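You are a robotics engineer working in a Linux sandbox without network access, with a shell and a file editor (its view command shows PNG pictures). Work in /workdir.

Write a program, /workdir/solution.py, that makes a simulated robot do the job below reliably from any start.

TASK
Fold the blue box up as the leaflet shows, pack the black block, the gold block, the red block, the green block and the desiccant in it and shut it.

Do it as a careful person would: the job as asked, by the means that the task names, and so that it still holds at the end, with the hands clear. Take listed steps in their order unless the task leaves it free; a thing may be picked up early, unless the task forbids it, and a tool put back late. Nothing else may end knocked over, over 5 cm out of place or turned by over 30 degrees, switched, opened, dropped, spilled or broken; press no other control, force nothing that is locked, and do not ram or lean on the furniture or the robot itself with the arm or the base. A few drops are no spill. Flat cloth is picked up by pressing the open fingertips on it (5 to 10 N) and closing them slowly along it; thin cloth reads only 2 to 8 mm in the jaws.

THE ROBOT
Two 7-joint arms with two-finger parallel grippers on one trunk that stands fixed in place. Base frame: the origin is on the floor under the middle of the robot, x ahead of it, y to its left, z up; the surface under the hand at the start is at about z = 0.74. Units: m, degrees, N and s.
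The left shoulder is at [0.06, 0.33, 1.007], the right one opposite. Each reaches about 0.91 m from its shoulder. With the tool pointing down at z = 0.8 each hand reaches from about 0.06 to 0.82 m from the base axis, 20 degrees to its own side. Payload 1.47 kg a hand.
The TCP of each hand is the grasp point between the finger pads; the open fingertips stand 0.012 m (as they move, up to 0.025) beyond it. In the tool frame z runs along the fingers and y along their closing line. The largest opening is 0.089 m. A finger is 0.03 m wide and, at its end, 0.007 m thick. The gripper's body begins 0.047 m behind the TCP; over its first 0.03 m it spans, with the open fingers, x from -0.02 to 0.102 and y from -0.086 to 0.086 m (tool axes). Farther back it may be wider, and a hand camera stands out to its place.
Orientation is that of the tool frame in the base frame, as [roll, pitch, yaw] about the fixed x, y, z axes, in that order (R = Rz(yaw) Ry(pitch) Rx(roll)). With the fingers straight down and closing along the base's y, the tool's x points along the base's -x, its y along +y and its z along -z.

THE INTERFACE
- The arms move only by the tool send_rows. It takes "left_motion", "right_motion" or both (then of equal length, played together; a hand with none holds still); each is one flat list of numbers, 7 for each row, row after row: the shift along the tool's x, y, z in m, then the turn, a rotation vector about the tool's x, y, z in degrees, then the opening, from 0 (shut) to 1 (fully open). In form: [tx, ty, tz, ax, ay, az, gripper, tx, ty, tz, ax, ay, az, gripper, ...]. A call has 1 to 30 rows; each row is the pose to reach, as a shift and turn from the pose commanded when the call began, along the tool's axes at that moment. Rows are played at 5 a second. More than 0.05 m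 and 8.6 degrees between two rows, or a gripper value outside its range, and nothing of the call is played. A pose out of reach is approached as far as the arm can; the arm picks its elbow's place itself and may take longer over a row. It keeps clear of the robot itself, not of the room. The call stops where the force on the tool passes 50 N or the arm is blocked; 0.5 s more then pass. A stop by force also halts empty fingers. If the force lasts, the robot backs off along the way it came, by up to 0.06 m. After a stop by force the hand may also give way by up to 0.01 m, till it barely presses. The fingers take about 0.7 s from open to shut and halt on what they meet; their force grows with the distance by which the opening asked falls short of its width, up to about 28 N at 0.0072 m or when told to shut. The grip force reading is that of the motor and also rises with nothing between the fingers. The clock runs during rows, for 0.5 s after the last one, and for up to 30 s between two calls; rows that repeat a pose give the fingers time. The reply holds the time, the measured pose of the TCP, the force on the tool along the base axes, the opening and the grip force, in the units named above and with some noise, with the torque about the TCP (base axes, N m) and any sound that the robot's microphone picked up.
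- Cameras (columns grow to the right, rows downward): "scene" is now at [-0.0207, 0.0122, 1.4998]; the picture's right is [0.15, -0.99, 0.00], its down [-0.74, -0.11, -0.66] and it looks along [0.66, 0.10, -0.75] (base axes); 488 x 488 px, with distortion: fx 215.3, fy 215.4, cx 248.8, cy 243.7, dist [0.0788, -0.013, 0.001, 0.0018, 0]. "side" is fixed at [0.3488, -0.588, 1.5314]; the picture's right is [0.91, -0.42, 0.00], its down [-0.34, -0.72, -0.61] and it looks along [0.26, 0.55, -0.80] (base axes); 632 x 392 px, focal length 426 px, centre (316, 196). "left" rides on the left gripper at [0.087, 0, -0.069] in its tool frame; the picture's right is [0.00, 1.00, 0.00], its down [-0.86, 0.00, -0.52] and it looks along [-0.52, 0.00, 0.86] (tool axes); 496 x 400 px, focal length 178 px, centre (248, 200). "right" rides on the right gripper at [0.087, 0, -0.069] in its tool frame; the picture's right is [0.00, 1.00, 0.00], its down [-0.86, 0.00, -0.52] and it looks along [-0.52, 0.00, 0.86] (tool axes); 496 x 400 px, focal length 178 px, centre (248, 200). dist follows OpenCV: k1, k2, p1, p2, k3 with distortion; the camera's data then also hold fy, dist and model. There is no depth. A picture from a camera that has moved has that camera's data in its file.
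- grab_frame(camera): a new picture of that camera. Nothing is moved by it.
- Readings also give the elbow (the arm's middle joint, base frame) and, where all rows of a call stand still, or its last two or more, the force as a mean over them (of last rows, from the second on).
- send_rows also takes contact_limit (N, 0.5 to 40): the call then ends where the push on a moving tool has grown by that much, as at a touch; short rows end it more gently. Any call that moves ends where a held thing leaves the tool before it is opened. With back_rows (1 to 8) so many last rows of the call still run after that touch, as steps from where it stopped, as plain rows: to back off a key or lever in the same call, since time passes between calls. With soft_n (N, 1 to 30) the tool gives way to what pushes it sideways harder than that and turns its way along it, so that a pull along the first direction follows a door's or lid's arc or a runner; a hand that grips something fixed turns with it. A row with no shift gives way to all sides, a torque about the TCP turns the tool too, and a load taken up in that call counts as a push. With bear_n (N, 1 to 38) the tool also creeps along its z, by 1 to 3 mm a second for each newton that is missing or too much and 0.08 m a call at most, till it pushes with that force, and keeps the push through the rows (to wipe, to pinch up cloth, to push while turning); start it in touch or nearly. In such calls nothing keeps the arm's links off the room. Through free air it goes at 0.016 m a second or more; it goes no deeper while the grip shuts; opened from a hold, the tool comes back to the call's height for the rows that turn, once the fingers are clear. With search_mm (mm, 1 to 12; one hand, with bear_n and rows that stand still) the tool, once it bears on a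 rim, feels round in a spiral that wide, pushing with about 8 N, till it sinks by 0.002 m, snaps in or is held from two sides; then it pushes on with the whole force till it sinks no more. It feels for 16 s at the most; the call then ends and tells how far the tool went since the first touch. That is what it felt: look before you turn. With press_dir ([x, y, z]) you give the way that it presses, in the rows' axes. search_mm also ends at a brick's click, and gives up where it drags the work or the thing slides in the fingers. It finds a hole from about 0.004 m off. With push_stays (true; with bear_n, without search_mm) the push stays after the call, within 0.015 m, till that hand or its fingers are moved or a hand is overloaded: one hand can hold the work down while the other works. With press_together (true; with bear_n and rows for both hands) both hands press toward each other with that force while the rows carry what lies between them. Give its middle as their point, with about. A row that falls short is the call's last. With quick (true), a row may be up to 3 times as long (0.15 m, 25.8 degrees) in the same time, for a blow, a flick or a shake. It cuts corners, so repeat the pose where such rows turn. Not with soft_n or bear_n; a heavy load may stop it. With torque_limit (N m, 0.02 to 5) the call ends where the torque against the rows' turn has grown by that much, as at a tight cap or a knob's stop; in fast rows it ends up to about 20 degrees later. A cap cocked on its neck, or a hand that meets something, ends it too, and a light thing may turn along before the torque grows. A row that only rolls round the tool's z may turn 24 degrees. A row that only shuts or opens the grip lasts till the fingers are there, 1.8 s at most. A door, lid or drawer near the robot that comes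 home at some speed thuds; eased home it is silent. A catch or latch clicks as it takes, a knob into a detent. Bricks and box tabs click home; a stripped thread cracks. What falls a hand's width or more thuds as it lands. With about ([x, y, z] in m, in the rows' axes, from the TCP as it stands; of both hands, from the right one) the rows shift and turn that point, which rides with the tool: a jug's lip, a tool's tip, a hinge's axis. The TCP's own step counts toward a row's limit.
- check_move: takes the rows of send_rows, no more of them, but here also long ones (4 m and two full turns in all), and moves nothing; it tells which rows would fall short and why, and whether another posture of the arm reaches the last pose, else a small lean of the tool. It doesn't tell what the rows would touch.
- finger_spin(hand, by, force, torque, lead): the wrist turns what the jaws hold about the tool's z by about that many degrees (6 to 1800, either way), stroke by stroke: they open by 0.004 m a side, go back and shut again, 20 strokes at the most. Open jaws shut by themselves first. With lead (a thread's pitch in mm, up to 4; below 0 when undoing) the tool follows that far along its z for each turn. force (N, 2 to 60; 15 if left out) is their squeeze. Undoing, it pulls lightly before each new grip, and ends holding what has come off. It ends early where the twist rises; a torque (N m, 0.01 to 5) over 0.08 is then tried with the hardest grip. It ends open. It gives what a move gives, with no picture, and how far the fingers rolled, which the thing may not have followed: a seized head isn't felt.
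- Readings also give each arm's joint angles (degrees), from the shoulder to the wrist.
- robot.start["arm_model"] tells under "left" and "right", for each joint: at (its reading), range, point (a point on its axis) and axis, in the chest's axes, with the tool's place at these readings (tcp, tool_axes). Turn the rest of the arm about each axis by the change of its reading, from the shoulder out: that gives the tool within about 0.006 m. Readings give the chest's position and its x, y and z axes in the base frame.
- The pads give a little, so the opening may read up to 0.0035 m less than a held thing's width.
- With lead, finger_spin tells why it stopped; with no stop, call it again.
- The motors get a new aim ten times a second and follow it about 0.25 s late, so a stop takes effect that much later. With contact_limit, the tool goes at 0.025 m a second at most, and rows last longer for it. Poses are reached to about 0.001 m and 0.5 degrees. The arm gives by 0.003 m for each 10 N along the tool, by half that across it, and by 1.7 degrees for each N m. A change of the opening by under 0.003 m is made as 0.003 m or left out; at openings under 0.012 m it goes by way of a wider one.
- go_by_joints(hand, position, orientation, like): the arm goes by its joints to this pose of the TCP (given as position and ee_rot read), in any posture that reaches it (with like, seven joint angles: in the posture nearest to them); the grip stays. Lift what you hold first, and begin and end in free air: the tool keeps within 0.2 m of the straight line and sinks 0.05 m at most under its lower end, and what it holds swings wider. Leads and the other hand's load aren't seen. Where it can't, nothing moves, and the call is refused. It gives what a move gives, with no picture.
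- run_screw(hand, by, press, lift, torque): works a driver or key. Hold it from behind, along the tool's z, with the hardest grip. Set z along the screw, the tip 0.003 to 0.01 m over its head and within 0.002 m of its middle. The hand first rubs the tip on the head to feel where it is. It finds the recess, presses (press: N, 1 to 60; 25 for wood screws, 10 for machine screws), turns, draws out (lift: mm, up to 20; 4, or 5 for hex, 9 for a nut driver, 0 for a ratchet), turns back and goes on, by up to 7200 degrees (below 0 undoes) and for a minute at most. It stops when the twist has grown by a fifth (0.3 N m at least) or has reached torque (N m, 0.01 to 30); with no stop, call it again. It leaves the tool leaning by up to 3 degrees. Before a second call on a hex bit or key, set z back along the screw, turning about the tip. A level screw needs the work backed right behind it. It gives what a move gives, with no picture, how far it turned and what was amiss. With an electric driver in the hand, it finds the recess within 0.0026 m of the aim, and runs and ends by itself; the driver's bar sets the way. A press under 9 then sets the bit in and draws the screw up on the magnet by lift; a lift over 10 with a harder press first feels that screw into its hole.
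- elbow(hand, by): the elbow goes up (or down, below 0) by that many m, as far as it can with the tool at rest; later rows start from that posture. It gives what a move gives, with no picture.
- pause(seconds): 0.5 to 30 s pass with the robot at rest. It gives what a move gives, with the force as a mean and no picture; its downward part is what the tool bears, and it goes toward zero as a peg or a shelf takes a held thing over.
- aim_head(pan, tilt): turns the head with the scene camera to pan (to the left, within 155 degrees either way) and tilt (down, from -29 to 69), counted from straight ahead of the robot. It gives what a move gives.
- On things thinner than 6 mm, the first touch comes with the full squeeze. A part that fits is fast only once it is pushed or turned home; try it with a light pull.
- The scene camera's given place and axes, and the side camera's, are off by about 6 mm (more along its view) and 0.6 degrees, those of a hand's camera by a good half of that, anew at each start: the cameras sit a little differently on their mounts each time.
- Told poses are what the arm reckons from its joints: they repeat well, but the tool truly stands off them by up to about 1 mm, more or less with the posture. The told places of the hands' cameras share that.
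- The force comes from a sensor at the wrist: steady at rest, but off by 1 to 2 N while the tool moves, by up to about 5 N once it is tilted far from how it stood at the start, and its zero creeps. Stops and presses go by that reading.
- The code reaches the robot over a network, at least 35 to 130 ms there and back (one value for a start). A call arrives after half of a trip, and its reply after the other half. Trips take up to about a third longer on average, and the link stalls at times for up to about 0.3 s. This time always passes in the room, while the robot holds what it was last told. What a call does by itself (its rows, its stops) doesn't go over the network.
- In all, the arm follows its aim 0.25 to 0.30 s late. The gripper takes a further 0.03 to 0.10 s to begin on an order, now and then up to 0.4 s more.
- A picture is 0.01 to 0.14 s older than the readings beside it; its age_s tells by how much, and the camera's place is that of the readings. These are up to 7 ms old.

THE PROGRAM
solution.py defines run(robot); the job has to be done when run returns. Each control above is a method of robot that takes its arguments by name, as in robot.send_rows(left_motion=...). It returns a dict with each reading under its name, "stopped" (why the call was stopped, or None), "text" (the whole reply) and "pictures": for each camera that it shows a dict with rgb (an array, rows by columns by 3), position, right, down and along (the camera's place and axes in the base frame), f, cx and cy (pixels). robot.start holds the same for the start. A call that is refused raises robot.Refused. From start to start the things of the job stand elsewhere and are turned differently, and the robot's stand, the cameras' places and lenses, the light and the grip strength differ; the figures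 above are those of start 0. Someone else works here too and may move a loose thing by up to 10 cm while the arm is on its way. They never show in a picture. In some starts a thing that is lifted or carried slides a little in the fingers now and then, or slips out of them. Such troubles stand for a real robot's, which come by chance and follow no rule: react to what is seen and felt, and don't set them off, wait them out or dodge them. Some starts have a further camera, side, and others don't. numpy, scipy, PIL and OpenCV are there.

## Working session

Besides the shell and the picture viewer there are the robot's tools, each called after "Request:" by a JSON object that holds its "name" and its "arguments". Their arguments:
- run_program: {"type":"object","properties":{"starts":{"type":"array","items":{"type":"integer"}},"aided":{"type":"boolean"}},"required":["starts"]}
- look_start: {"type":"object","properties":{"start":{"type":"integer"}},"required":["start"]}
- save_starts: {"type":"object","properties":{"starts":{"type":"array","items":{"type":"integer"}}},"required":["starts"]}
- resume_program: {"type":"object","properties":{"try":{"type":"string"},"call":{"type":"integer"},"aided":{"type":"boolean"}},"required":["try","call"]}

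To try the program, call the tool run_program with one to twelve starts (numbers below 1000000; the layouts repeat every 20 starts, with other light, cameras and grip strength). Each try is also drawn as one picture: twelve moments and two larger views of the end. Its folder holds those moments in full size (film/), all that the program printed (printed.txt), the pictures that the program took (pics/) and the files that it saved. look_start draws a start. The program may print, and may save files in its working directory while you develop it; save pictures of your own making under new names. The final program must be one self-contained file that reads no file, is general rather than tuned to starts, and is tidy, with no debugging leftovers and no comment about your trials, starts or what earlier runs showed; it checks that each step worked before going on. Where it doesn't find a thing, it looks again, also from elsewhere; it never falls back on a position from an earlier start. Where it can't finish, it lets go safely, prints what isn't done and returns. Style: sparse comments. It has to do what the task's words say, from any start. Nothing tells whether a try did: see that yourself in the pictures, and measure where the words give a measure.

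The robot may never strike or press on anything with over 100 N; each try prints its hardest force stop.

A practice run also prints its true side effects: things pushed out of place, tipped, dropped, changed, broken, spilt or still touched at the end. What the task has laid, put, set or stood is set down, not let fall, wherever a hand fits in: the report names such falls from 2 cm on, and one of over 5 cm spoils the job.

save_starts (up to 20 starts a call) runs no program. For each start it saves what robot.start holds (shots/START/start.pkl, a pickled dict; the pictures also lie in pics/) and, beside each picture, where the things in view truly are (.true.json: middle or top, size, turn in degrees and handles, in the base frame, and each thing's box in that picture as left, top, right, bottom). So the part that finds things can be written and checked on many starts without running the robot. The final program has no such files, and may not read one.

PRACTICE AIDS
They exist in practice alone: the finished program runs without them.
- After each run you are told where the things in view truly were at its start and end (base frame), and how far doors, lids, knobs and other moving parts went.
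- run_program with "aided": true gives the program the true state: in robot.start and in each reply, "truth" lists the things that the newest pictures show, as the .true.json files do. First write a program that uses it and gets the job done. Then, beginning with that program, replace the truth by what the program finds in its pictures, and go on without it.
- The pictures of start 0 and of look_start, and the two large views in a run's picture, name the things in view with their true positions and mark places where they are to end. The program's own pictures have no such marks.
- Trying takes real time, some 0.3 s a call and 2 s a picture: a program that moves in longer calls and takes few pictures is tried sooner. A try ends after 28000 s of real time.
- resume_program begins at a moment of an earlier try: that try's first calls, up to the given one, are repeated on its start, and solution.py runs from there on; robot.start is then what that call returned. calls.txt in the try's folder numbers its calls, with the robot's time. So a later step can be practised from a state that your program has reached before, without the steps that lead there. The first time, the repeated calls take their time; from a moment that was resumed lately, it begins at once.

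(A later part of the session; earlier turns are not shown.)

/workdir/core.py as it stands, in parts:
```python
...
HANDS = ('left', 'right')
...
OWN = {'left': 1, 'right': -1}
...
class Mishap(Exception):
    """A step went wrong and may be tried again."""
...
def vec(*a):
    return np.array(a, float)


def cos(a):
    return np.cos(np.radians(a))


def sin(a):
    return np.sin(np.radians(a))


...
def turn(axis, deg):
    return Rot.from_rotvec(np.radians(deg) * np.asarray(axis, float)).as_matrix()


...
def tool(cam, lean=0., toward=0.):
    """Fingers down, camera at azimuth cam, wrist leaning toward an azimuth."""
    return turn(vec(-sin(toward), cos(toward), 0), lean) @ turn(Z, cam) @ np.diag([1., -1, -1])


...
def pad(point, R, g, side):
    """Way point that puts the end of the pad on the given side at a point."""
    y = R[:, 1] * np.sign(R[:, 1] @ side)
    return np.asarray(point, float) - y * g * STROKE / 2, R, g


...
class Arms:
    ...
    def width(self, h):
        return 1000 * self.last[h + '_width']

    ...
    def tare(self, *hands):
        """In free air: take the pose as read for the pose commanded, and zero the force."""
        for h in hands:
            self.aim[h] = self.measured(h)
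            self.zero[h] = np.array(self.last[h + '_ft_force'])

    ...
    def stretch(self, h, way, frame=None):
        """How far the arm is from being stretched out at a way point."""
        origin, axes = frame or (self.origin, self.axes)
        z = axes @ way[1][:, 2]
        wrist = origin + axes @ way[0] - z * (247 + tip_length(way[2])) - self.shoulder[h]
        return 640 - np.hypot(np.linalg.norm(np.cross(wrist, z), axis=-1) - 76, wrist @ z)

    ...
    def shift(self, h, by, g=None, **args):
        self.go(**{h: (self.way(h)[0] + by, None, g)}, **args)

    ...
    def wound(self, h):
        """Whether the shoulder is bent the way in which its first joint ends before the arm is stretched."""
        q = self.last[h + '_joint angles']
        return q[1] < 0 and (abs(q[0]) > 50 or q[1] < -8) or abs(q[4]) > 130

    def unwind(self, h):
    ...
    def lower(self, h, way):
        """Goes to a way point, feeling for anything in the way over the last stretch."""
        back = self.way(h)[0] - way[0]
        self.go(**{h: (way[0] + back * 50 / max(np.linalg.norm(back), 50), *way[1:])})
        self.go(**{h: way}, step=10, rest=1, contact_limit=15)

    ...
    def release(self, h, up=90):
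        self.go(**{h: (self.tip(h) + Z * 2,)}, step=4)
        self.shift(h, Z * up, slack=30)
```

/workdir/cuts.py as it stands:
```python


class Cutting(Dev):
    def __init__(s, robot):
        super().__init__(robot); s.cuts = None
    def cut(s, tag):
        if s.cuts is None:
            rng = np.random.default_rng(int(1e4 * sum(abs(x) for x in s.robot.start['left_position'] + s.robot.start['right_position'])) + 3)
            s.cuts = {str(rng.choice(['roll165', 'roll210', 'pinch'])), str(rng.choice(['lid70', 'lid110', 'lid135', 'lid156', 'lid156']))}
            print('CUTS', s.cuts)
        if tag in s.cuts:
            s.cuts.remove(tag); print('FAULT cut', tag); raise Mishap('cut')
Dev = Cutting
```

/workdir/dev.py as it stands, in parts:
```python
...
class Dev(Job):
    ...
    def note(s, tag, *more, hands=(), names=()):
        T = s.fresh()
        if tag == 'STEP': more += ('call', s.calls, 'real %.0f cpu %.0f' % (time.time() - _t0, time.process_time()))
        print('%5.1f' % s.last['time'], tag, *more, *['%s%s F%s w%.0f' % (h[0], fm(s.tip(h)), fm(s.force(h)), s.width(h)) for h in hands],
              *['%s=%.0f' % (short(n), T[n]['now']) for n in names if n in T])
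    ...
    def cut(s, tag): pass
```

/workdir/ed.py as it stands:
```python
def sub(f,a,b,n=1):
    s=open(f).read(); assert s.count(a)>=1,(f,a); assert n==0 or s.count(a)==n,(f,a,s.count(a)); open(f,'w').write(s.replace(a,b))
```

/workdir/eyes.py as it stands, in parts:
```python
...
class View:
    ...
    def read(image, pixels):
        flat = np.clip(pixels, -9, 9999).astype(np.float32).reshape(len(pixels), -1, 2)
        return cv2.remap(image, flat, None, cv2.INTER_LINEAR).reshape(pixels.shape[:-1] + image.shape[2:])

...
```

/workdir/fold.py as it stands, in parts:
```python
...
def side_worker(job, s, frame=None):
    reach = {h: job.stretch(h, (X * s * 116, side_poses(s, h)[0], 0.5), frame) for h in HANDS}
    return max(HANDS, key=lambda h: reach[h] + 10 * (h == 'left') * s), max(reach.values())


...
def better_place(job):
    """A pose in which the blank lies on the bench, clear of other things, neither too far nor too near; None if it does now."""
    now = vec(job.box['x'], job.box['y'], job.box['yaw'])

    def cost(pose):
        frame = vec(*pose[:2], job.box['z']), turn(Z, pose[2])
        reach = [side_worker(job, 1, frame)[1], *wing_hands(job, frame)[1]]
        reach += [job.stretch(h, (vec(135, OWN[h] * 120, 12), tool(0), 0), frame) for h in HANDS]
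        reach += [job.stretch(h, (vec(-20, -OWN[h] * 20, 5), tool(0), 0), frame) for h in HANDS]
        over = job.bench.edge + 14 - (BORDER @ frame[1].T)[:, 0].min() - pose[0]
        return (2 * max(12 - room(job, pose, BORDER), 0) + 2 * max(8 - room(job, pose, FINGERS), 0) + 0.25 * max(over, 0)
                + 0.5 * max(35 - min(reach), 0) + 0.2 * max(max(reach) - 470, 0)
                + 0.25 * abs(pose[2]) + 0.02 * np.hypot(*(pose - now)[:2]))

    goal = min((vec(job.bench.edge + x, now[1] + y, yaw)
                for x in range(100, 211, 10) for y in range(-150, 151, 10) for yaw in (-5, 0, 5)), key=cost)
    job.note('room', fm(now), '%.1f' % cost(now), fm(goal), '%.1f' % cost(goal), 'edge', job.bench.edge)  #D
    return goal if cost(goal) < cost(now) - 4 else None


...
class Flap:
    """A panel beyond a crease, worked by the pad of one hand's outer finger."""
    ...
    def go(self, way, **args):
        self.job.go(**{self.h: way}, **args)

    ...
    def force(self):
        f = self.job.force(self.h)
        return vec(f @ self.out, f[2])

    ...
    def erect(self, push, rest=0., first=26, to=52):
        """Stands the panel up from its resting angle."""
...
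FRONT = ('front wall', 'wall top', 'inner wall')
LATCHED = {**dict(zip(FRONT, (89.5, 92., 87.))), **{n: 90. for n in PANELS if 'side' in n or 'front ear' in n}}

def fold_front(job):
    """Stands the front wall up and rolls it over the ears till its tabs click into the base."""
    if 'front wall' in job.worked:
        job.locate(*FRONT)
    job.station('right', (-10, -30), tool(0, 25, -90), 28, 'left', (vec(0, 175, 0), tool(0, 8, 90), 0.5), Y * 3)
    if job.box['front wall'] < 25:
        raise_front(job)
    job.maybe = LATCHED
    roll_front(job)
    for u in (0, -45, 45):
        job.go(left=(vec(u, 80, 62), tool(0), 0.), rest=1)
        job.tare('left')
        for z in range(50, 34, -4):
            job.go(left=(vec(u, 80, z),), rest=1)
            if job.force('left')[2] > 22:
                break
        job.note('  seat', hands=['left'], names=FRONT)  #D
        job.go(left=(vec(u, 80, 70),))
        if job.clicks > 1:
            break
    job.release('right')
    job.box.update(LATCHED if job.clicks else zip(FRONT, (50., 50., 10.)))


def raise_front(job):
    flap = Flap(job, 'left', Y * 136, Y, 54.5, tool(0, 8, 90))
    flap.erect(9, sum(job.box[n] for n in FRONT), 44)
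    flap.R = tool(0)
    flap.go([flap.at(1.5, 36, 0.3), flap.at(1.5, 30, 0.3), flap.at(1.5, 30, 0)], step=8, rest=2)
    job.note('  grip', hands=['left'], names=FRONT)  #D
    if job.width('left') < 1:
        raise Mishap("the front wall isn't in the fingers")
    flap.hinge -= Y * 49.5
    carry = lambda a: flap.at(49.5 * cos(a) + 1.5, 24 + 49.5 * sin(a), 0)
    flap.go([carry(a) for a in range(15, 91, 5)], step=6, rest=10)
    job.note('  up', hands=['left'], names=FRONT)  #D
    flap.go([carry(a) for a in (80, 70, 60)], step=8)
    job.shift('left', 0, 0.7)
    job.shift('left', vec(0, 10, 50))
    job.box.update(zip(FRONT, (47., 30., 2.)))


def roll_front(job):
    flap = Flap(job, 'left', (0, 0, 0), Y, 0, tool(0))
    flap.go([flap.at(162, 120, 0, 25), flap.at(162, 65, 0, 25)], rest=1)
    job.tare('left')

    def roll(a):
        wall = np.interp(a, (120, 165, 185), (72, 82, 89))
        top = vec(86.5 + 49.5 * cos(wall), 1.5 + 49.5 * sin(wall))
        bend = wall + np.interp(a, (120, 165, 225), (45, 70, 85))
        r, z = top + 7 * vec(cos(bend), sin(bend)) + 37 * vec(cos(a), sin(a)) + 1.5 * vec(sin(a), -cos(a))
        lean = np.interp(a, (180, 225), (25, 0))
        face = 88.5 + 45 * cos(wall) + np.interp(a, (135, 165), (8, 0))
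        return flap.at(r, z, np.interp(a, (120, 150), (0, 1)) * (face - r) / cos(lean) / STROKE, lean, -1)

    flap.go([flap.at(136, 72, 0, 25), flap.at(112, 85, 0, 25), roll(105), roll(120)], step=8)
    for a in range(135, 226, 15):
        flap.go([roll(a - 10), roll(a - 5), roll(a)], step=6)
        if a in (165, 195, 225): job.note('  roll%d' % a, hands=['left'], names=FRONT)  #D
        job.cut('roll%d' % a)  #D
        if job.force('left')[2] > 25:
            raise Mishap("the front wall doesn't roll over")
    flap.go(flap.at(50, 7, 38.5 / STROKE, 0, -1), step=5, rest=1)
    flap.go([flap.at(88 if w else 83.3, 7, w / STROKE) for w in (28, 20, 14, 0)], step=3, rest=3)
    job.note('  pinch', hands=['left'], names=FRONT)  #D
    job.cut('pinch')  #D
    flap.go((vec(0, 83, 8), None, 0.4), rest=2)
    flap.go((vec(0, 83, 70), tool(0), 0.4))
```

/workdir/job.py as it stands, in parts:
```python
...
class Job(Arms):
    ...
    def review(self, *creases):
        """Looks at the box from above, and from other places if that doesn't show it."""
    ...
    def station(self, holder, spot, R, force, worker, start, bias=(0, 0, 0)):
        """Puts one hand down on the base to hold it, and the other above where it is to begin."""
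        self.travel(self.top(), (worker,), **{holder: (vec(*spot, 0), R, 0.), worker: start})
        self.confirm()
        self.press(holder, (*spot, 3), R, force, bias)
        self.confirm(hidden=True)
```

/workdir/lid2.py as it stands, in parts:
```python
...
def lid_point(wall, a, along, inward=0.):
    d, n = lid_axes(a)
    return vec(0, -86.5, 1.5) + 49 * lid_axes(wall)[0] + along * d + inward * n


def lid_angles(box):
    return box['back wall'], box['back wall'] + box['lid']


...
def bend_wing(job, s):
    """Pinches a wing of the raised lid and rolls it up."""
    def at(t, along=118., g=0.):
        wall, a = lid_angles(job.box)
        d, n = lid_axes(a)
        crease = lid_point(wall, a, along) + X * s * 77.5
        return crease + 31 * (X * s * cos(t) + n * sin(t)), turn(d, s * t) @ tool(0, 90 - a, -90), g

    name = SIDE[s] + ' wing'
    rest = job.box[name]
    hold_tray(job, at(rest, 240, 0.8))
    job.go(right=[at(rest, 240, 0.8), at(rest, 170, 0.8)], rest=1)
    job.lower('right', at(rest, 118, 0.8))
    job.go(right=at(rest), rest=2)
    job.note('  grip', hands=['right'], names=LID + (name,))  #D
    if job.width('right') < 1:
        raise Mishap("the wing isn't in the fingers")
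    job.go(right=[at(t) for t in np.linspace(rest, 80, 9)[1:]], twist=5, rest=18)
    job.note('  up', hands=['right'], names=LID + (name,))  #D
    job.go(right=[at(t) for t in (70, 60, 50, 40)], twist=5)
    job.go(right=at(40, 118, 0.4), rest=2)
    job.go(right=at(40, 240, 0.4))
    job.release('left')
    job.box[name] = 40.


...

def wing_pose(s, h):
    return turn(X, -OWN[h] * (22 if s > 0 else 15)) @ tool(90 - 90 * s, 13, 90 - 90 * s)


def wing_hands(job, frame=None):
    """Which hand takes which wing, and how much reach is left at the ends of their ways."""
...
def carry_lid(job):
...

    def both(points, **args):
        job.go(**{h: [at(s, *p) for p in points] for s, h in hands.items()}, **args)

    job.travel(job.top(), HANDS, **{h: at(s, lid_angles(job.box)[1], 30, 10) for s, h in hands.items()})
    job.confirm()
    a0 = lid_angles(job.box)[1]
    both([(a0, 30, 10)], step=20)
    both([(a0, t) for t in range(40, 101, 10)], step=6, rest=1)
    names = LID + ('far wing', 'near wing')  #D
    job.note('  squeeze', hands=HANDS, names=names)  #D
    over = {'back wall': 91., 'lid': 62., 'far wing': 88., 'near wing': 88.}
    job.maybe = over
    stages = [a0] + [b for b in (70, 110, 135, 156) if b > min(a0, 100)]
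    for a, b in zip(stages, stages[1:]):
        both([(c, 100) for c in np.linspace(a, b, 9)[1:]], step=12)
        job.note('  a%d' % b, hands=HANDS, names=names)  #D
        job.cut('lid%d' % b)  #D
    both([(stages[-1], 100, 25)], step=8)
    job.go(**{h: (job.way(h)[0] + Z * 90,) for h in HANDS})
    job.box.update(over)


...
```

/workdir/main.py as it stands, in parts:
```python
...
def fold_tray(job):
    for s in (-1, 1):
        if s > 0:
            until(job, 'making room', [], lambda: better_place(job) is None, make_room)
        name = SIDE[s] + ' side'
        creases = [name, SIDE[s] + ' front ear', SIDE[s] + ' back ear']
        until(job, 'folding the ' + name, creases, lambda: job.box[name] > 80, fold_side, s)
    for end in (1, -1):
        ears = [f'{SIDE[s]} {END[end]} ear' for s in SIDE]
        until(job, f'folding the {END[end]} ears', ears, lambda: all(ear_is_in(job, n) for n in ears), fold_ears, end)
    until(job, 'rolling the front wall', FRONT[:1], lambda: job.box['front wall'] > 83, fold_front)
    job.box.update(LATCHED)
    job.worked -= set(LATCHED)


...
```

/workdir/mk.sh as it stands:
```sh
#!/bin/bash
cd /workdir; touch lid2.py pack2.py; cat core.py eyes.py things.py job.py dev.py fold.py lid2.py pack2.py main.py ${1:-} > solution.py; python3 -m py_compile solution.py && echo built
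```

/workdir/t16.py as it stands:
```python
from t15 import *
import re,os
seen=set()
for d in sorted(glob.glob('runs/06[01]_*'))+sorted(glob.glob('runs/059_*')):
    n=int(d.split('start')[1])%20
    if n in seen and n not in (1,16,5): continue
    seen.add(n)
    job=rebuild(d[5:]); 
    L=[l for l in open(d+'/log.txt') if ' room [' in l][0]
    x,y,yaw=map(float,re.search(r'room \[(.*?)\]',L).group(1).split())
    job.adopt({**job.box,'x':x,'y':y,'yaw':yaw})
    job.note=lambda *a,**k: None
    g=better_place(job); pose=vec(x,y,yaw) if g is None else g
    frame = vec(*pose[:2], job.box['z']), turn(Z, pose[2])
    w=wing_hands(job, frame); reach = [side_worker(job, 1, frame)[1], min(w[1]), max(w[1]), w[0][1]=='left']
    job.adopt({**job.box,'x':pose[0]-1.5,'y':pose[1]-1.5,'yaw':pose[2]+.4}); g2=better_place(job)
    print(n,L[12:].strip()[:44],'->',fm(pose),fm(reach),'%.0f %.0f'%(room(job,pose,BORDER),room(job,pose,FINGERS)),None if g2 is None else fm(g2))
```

```bash
cd /workdir && python3 - <<'P'
from ed import sub
sub('core.py', '''        """Whether the shoulder is bent the way in which its first joint ends before the arm is stretched."""
        q = self.last[h + '_joint angles']
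        return q[1] < 0 and (abs(q[0]) > 50 or q[1] < -8) or abs(q[4]) > 130
''', '''        """Whether the arm is bent so that a joint would come to its end before the arm is stretched."""
        q = self.last[h + '_joint angles']
        return abs(q[0]) > (50 if q[1] < 0 else 80) or q[1] < -8 or abs(q[4]) > 130
''')
s=open('lid2.py').read()
a=s.index('def wing_pose'); b=s.index("    def both(points")
s=s[:a]+'''WING_HANDS = {1: 'right', -1: 'left'}


def wing_pose(s, a):
    """The hands lean apart; the left one straightens as the lid brings it toward its own shoulder."""
    return turn(X, 22 if s > 0 else np.interp(a, (70, 156), (-15, 5))) @ tool(90 - 90 * s, 13, 90 - 90 * s)


def carry_lid(job):
    """Squeezes the wings in from both sides and carries the lid over by them, into the tray."""
    def at(s, a, t, clear=0.):
        R, (wall0, a0) = wing_pose(s, a), lid_angles(job.box)
        wall = np.interp(a, (min(a0, 99), 100), (wall0, 91))
        u = 79 + np.interp(t, (0, 40, 60, 78, 100), (41, 31.4, 20.5, 8.5, -4.5)) + np.interp(t, (60, 90), (-3, 0)) + clear
        point = lid_point(wall, a, np.interp(a, (15, 100, 158), (98, 102, 110)), 41 * sin(min(t, 80)) - 13)
        return point + X * s * u + 15 * R[:, 0], R, 0.

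'''+s[b:]
s=s.replace("for s, h in hands.items()}","for s, h in WING_HANDS.items()}")
s=s.replace("""    job.go(right=[at(rest, 240, 0.8), at(rest, 170, 0.8)], rest=1)""","""    job.go(right=[at(rest, 240, 0.8), at(rest, 170, 0.8)], rest=1, slack=12)""")
s=s.replace("""    job.go(right=at(40, 240, 0.4))""","""    job.go(right=at(40, 240, 0.4), slack=12)""")
s=s.replace("""    over = {'back wall': 91., 'lid': 62., 'far wing': 88., 'near wing': 88.}
    job.maybe = over
""","""    job.maybe = {'back wall': 91., 'lid': 62., 'far wing': 88., 'near wing': 88.}
""").replace("    job.box.update(over)\n","    job.box.update(job.maybe)\n")
open('lid2.py','w').write(s)

sub('fold.py', """        reach = [side_worker(job, 1, frame)[1], *wing_hands(job, frame)[1]]
        reach += [job.stretch(h, (vec(135, OWN[h] * 120, 12), tool(0), 0), frame) for h in HANDS]
        reach += [job.stretch(h, (vec(-20, -OWN[h] * 20, 5), tool(0), 0), frame) for h in HANDS]
""", """        reach = [side_worker(job, 1, frame)[1]] + [job.stretch(h, (*way, 0), frame) for h, *way in extremes]
""")
sub('fold.py', """    now = vec(job.box['x'], job.box['y'], job.box['yaw'])

    def cost""", """    now = vec(job.box['x'], job.box['y'], job.box['yaw'])
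    extremes = [(h, vec(u, OWN[h] * v, 10), tool(0)) for h in HANDS for u, v in ((135, 120), (-20, -20), (-110, 120))]
    extremes += [(h, vec(s * u, v, z), wing_pose(s, a))
                 for s, h in WING_HANDS.items() for u, v, z, a in ((132, -225, 44, 0), (115, 25, 65, 156))]

    def cost""")
s=open('fold.py').read()
a=s.index('def fold_front'); b=s.index("def roll_front")
s=s[:a]+'''def fold_front(job):
    """Stands the front wall up and rolls it over the ears till its tabs click into the base."""
    if 'front wall' in job.worked and job.box['front wall'] < 75:
        job.review(*FRONT)
    job.station('right', (-10, -30), tool(0, 25, -90), 28, 'left', (vec(0, 175, 0), tool(0, 8, 90), 0.5), Y * 3)
    if job.box['front wall'] < 75:
        raise_front(job)
        roll_front(job)
    for u in (0, -45, 45):
        job.go(left=(vec(u, 80, 62), tool(0), 0.), rest=1)
        job.tare('left')
        for z in range(50, 34, -4):
            job.go(left=(vec(u, 80, z),), rest=1)
            if job.force('left')[2] > 22:
                break
        job.note('  seat', hands=['left'], names=FRONT)  #D
        job.go(left=(vec(u, 80, 70),))
        if job.clicks > 1:
            break
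    job.release('right')


def raise_front(job):
    """Pinches the upright inner wall and carries it in, so that the front wall rises under it."""
    def carry(a, up=0., g=0., out=0.):
        return pad(vec(0, 88 + 49.5 * cos(a) + out, 24 + 49.5 * sin(a) + up), tool(0), g, Y)

    rest = job.box['front wall']
    if rest < 15:
        flap, rest = Flap(job, 'left', Y * 136, Y, 54.5, tool(0, 8, 90)), 0
        flap.erect(9, sum(job.box[n] for n in FRONT), 44)
    else:
        job.go(left=carry(rest, 75, 0.6, 25))
        job.lower('left', carry(rest, 12, 0.6, 25))
    job.go(left=[carry(rest, 12, 0.3), carry(rest, 6, 0.3), carry(rest, 6)], step=8, rest=2)
    job.note('  grip', hands=['left'], names=FRONT)  #D
    if job.width('left') < 1:
        raise Mishap("the front wall isn't in the fingers")
    job.go(left=[carry(a) for a in np.linspace(rest + 15, 93, 16)], step=6, rest=10)
    job.note('  up', hands=['left'], names=FRONT)  #D
    job.go(left=[carry(a) for a in (80, 70, 60)], step=8)
    job.shift('left', 0, 0.7)
    job.shift('left', vec(0, 10, 50))
    job.box.update(zip(FRONT, (47., 30., 2.)))


'''+s[b:]
s=s.replace("""    job.cut('pinch')  #D
""","""    if not 6 < job.width('left') < 14:
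        raise Mishap("the inner wall doesn't lie against the front wall")
    job.box.update(LATCHED)
    job.cut('pinch')  #D
""")
open('fold.py','w').write(s)
sub('main.py', "lambda: job.box['front wall'] > 83, fold_front)", "lambda: job.clicks and job.box['front wall'] > 83, fold_front)")
P
grep -n "flap.hinge\|self.hinge" fold.py; grep -n "wing_hands" *.py | grep -v solution
```

```text
85:        self.job, self.h, self.hinge, self.out, self.length, self.R = job, h, np.array(hinge, float), out, length, R
90:        return pad(self.hinge + self.out * r + Z * z, R, g, self.out * side)
97:        p = 2 * tip - pad(tip, R, g, self.out)[0] - self.hinge
130:            self.hinge += self.out * np.clip(self.where()[0] - L, -4, 4)
t15.py:20:        reach = [side_worker(job, 1, frame)[1], wing_hands(job, frame)[1]]
t15.py:23:        print(yaw,y,fm(reach),side_worker(job,1,frame)[0],wing_hands(job,frame)[0][1],'%.0f %.0f'%(room(job,pose,BORDER),room(job,pose,FINGERS)), '%.0f'%(job.bench.edge + 14 - (BORDER @ frame[1].T)[:, 0].min() - pose[0]))
t16.py:15:    w=wing_hands(job, frame); reach = [side_worker(job, 1, frame)[1], min(w[1]), max(w[1]), w[0][1]=='left']
```

```bash
cd /workdir && python3 - <<'P'
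from ed import sub
s=open('fold.py').read()
a=s.index('def raise_front'); b=s.index("def roll_front")
s=s[:a]+'''def raise_front(job):
    """Pinches the upright inner wall and carries it in, so that the front wall rises under it."""
    flap, rest = Flap(job, 'left', Y * 136, Y, 54.5, tool(0, 8, 90)), job.box['front wall']
    carry = lambda a, up=0, g=0, out=0: flap.at(49.5 * cos(a) - 48 + out, 49.5 * sin(a) + 24 + up, g)
    if rest < 15:
        flap.erect(9, sum(job.box[n] for n in FRONT), 44)
        flap.R, rest = tool(0), 0
    else:
        flap.R = tool(0)
        flap.go(carry(rest, 75, 0.6, 25))
        job.lower('left', carry(rest, 12, 0.6, 25))
    flap.go([carry(rest, 12, 0.3), carry(rest, 6, 0.3), carry(rest, 6)], step=8, rest=2)
    job.note('  grip', hands=['left'], names=FRONT)  #D
    if job.width('left') < 1:
        raise Mishap("the front wall isn't in the fingers")
    flap.go([carry(a) for a in np.linspace(rest + 15, 93, 16)], step=6, rest=10)
    job.note('  up', hands=['left'], names=FRONT)  #D
    flap.go([carry(a) for a in (80, 70, 60)], step=8)
    job.shift('left', 0, 0.7)
    job.shift('left', vec(0, 10, 50))
    job.box.update(zip(FRONT, (47., 30., 2.)))


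'''+s[b:]
open('fold.py','w').write(s)
sub('t16.py', "w=wing_hands(job, frame); reach = [side_worker(job, 1, frame)[1], min(w[1]), max(w[1]), w[0][1]=='left']",
 "w=[job.stretch(h,(vec(s*u,v,z),wing_pose(s,a),0),frame) for s, h in WING_HANDS.items() for u, v, z, a in ((132, -225, 44, 0), (115, 25, 65, 156))]; reach = [side_worker(job, 1, frame)[1], min(w), max(w), job.stretch('left',(vec(-110,120,10),tool(0),0),frame)]")
P
time python3 t16.py
```

```text
4 568 -10.6 -13.1] 33.9 [540 -81 0.0] 5.7 edge -> [520 -41 5.0] [32 31 234 287] 58 19 None
17 599 74 -16.8] 58.6 [530 -26 5.0] 14.6 edge 4 -> [540 -76 0.0] [33 33 206 248] 72 32 None
10 465 15.2 -11.3] 38.5 [452 15.2 0.0] 0.3 edge -> [452 15.2 0.0] [85 85 330 373] 17 10 None
18 501 -5.0 12.7] 35.6 [500 -25 0.0] 0.4 edge 3 -> [500 -25 0.0] [48 56 271 310] 19 10 None
19 531 66 -11.8] 19.9 [502 26 0.0] 1.9 edge 372 -> [502 26 0.0] [46 35 309 336] 20 43 None
16 419 92 -11.1] 13.1 [412 132 0.0] 0.8 edge 27 -> [412 132 0.0] [172 59 444 461] 14 29 None
1 377 160 -3.3] 0.8 [372 160 0.0] 0.1 edge 212 -> [392 100 0.0] [178 94 431 467] 36 11 None
2 484 -143 0.0] 0.0 [480 -143 0.0] 0.1 edge 32 -> [484 -143 0.0] [108 41 180 243] 19 15 None
5 474 201 -14.2] 40.4 [428 151 0.0] 1.4 edge 2 -> [428 151 0.0] [164 35 447 451] 41 10 None
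9 575 145 -11.5] 80.7 [498 45 0.0] 5.4 edge 36 -> [498 35 0.0] [54 35 318 344] 64 32 None
11 412 -63 -23] 30.6 [408 -63 0.0] 0.1 edge 268 -> [408 -63 0.0] [147 141 284 353] 43 38 None
13 433 -60 17.1] 36.8 [438 -60 0.0] 0.1 edge 26 -> [428 -60 0.0] [128 135 278 342] 47 21 None
0 527 -18.6 -33] 62.2 [512 -29 0.0] 0.4 edge 3 -> [512 -29 0.0] [39 46 261 299] 32 22 None
1 379 160 -3.4] 0.9 [382 160 0.0] 0.1 edge 212 -> [392 100 0.0] [178 94 432 467] 37 12 None
12 565 -0.6 -3.2] 55.4 [498 19.4 0.0] 2.2 edge  -> [488 49 0.0] [69 38 335 359] 49 9 None
14 512 53 -14.9] 16.9 [480 53 0.0] 0.6 edge 320 -> [480 53 0.0] [78 43 343 368] 33 14 None
15 575 42 -8.2] 33.8 [530 -38 0.0] 14.5 edge 42 -> [520 12.0 0.0] [24 24 286 313] 53 20 None
16 423 92 -11.3] 12.1 [412 132 0.0] 0.8 edge 27 -> [412 132 0.0] [172 59 444 461] 14 29 None
3 413 48 -24] 39.9 [396 58 0.0] 0.4 edge 216.0 -> [396 58 0.0] [155 114 395 443] 28 15 None
6 502 -84 -2.8] 15.2 [480 -84 0.0] 0.4 edge 32 -> [480 -44 0.0] [74 81 266 315] 37 11 None
7 434 -1.8 -21] 43.2 [422 -1.8 0.0] 0.2 edge 2 -> [422 -1.8 0.0] [104 119 332 386] 32 8 None
8 415 76 -6.3] 7.0 [412 46 0.0] 0.6 edge 272.0 -> [412 46 0.0] [135 106 377 423] 18 9 None
16 421 90 -11.6] 13.3 [412 140 0.0] 1.0 edge 27 -> [412 140 0.0] [175 55 450 463] 18 30 None
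real	2m0.875s
user	2m1.970s
sys	0m1.088s
```

```bash
cd /workdir && ./mk.sh cuts.py
```

```text
built
```

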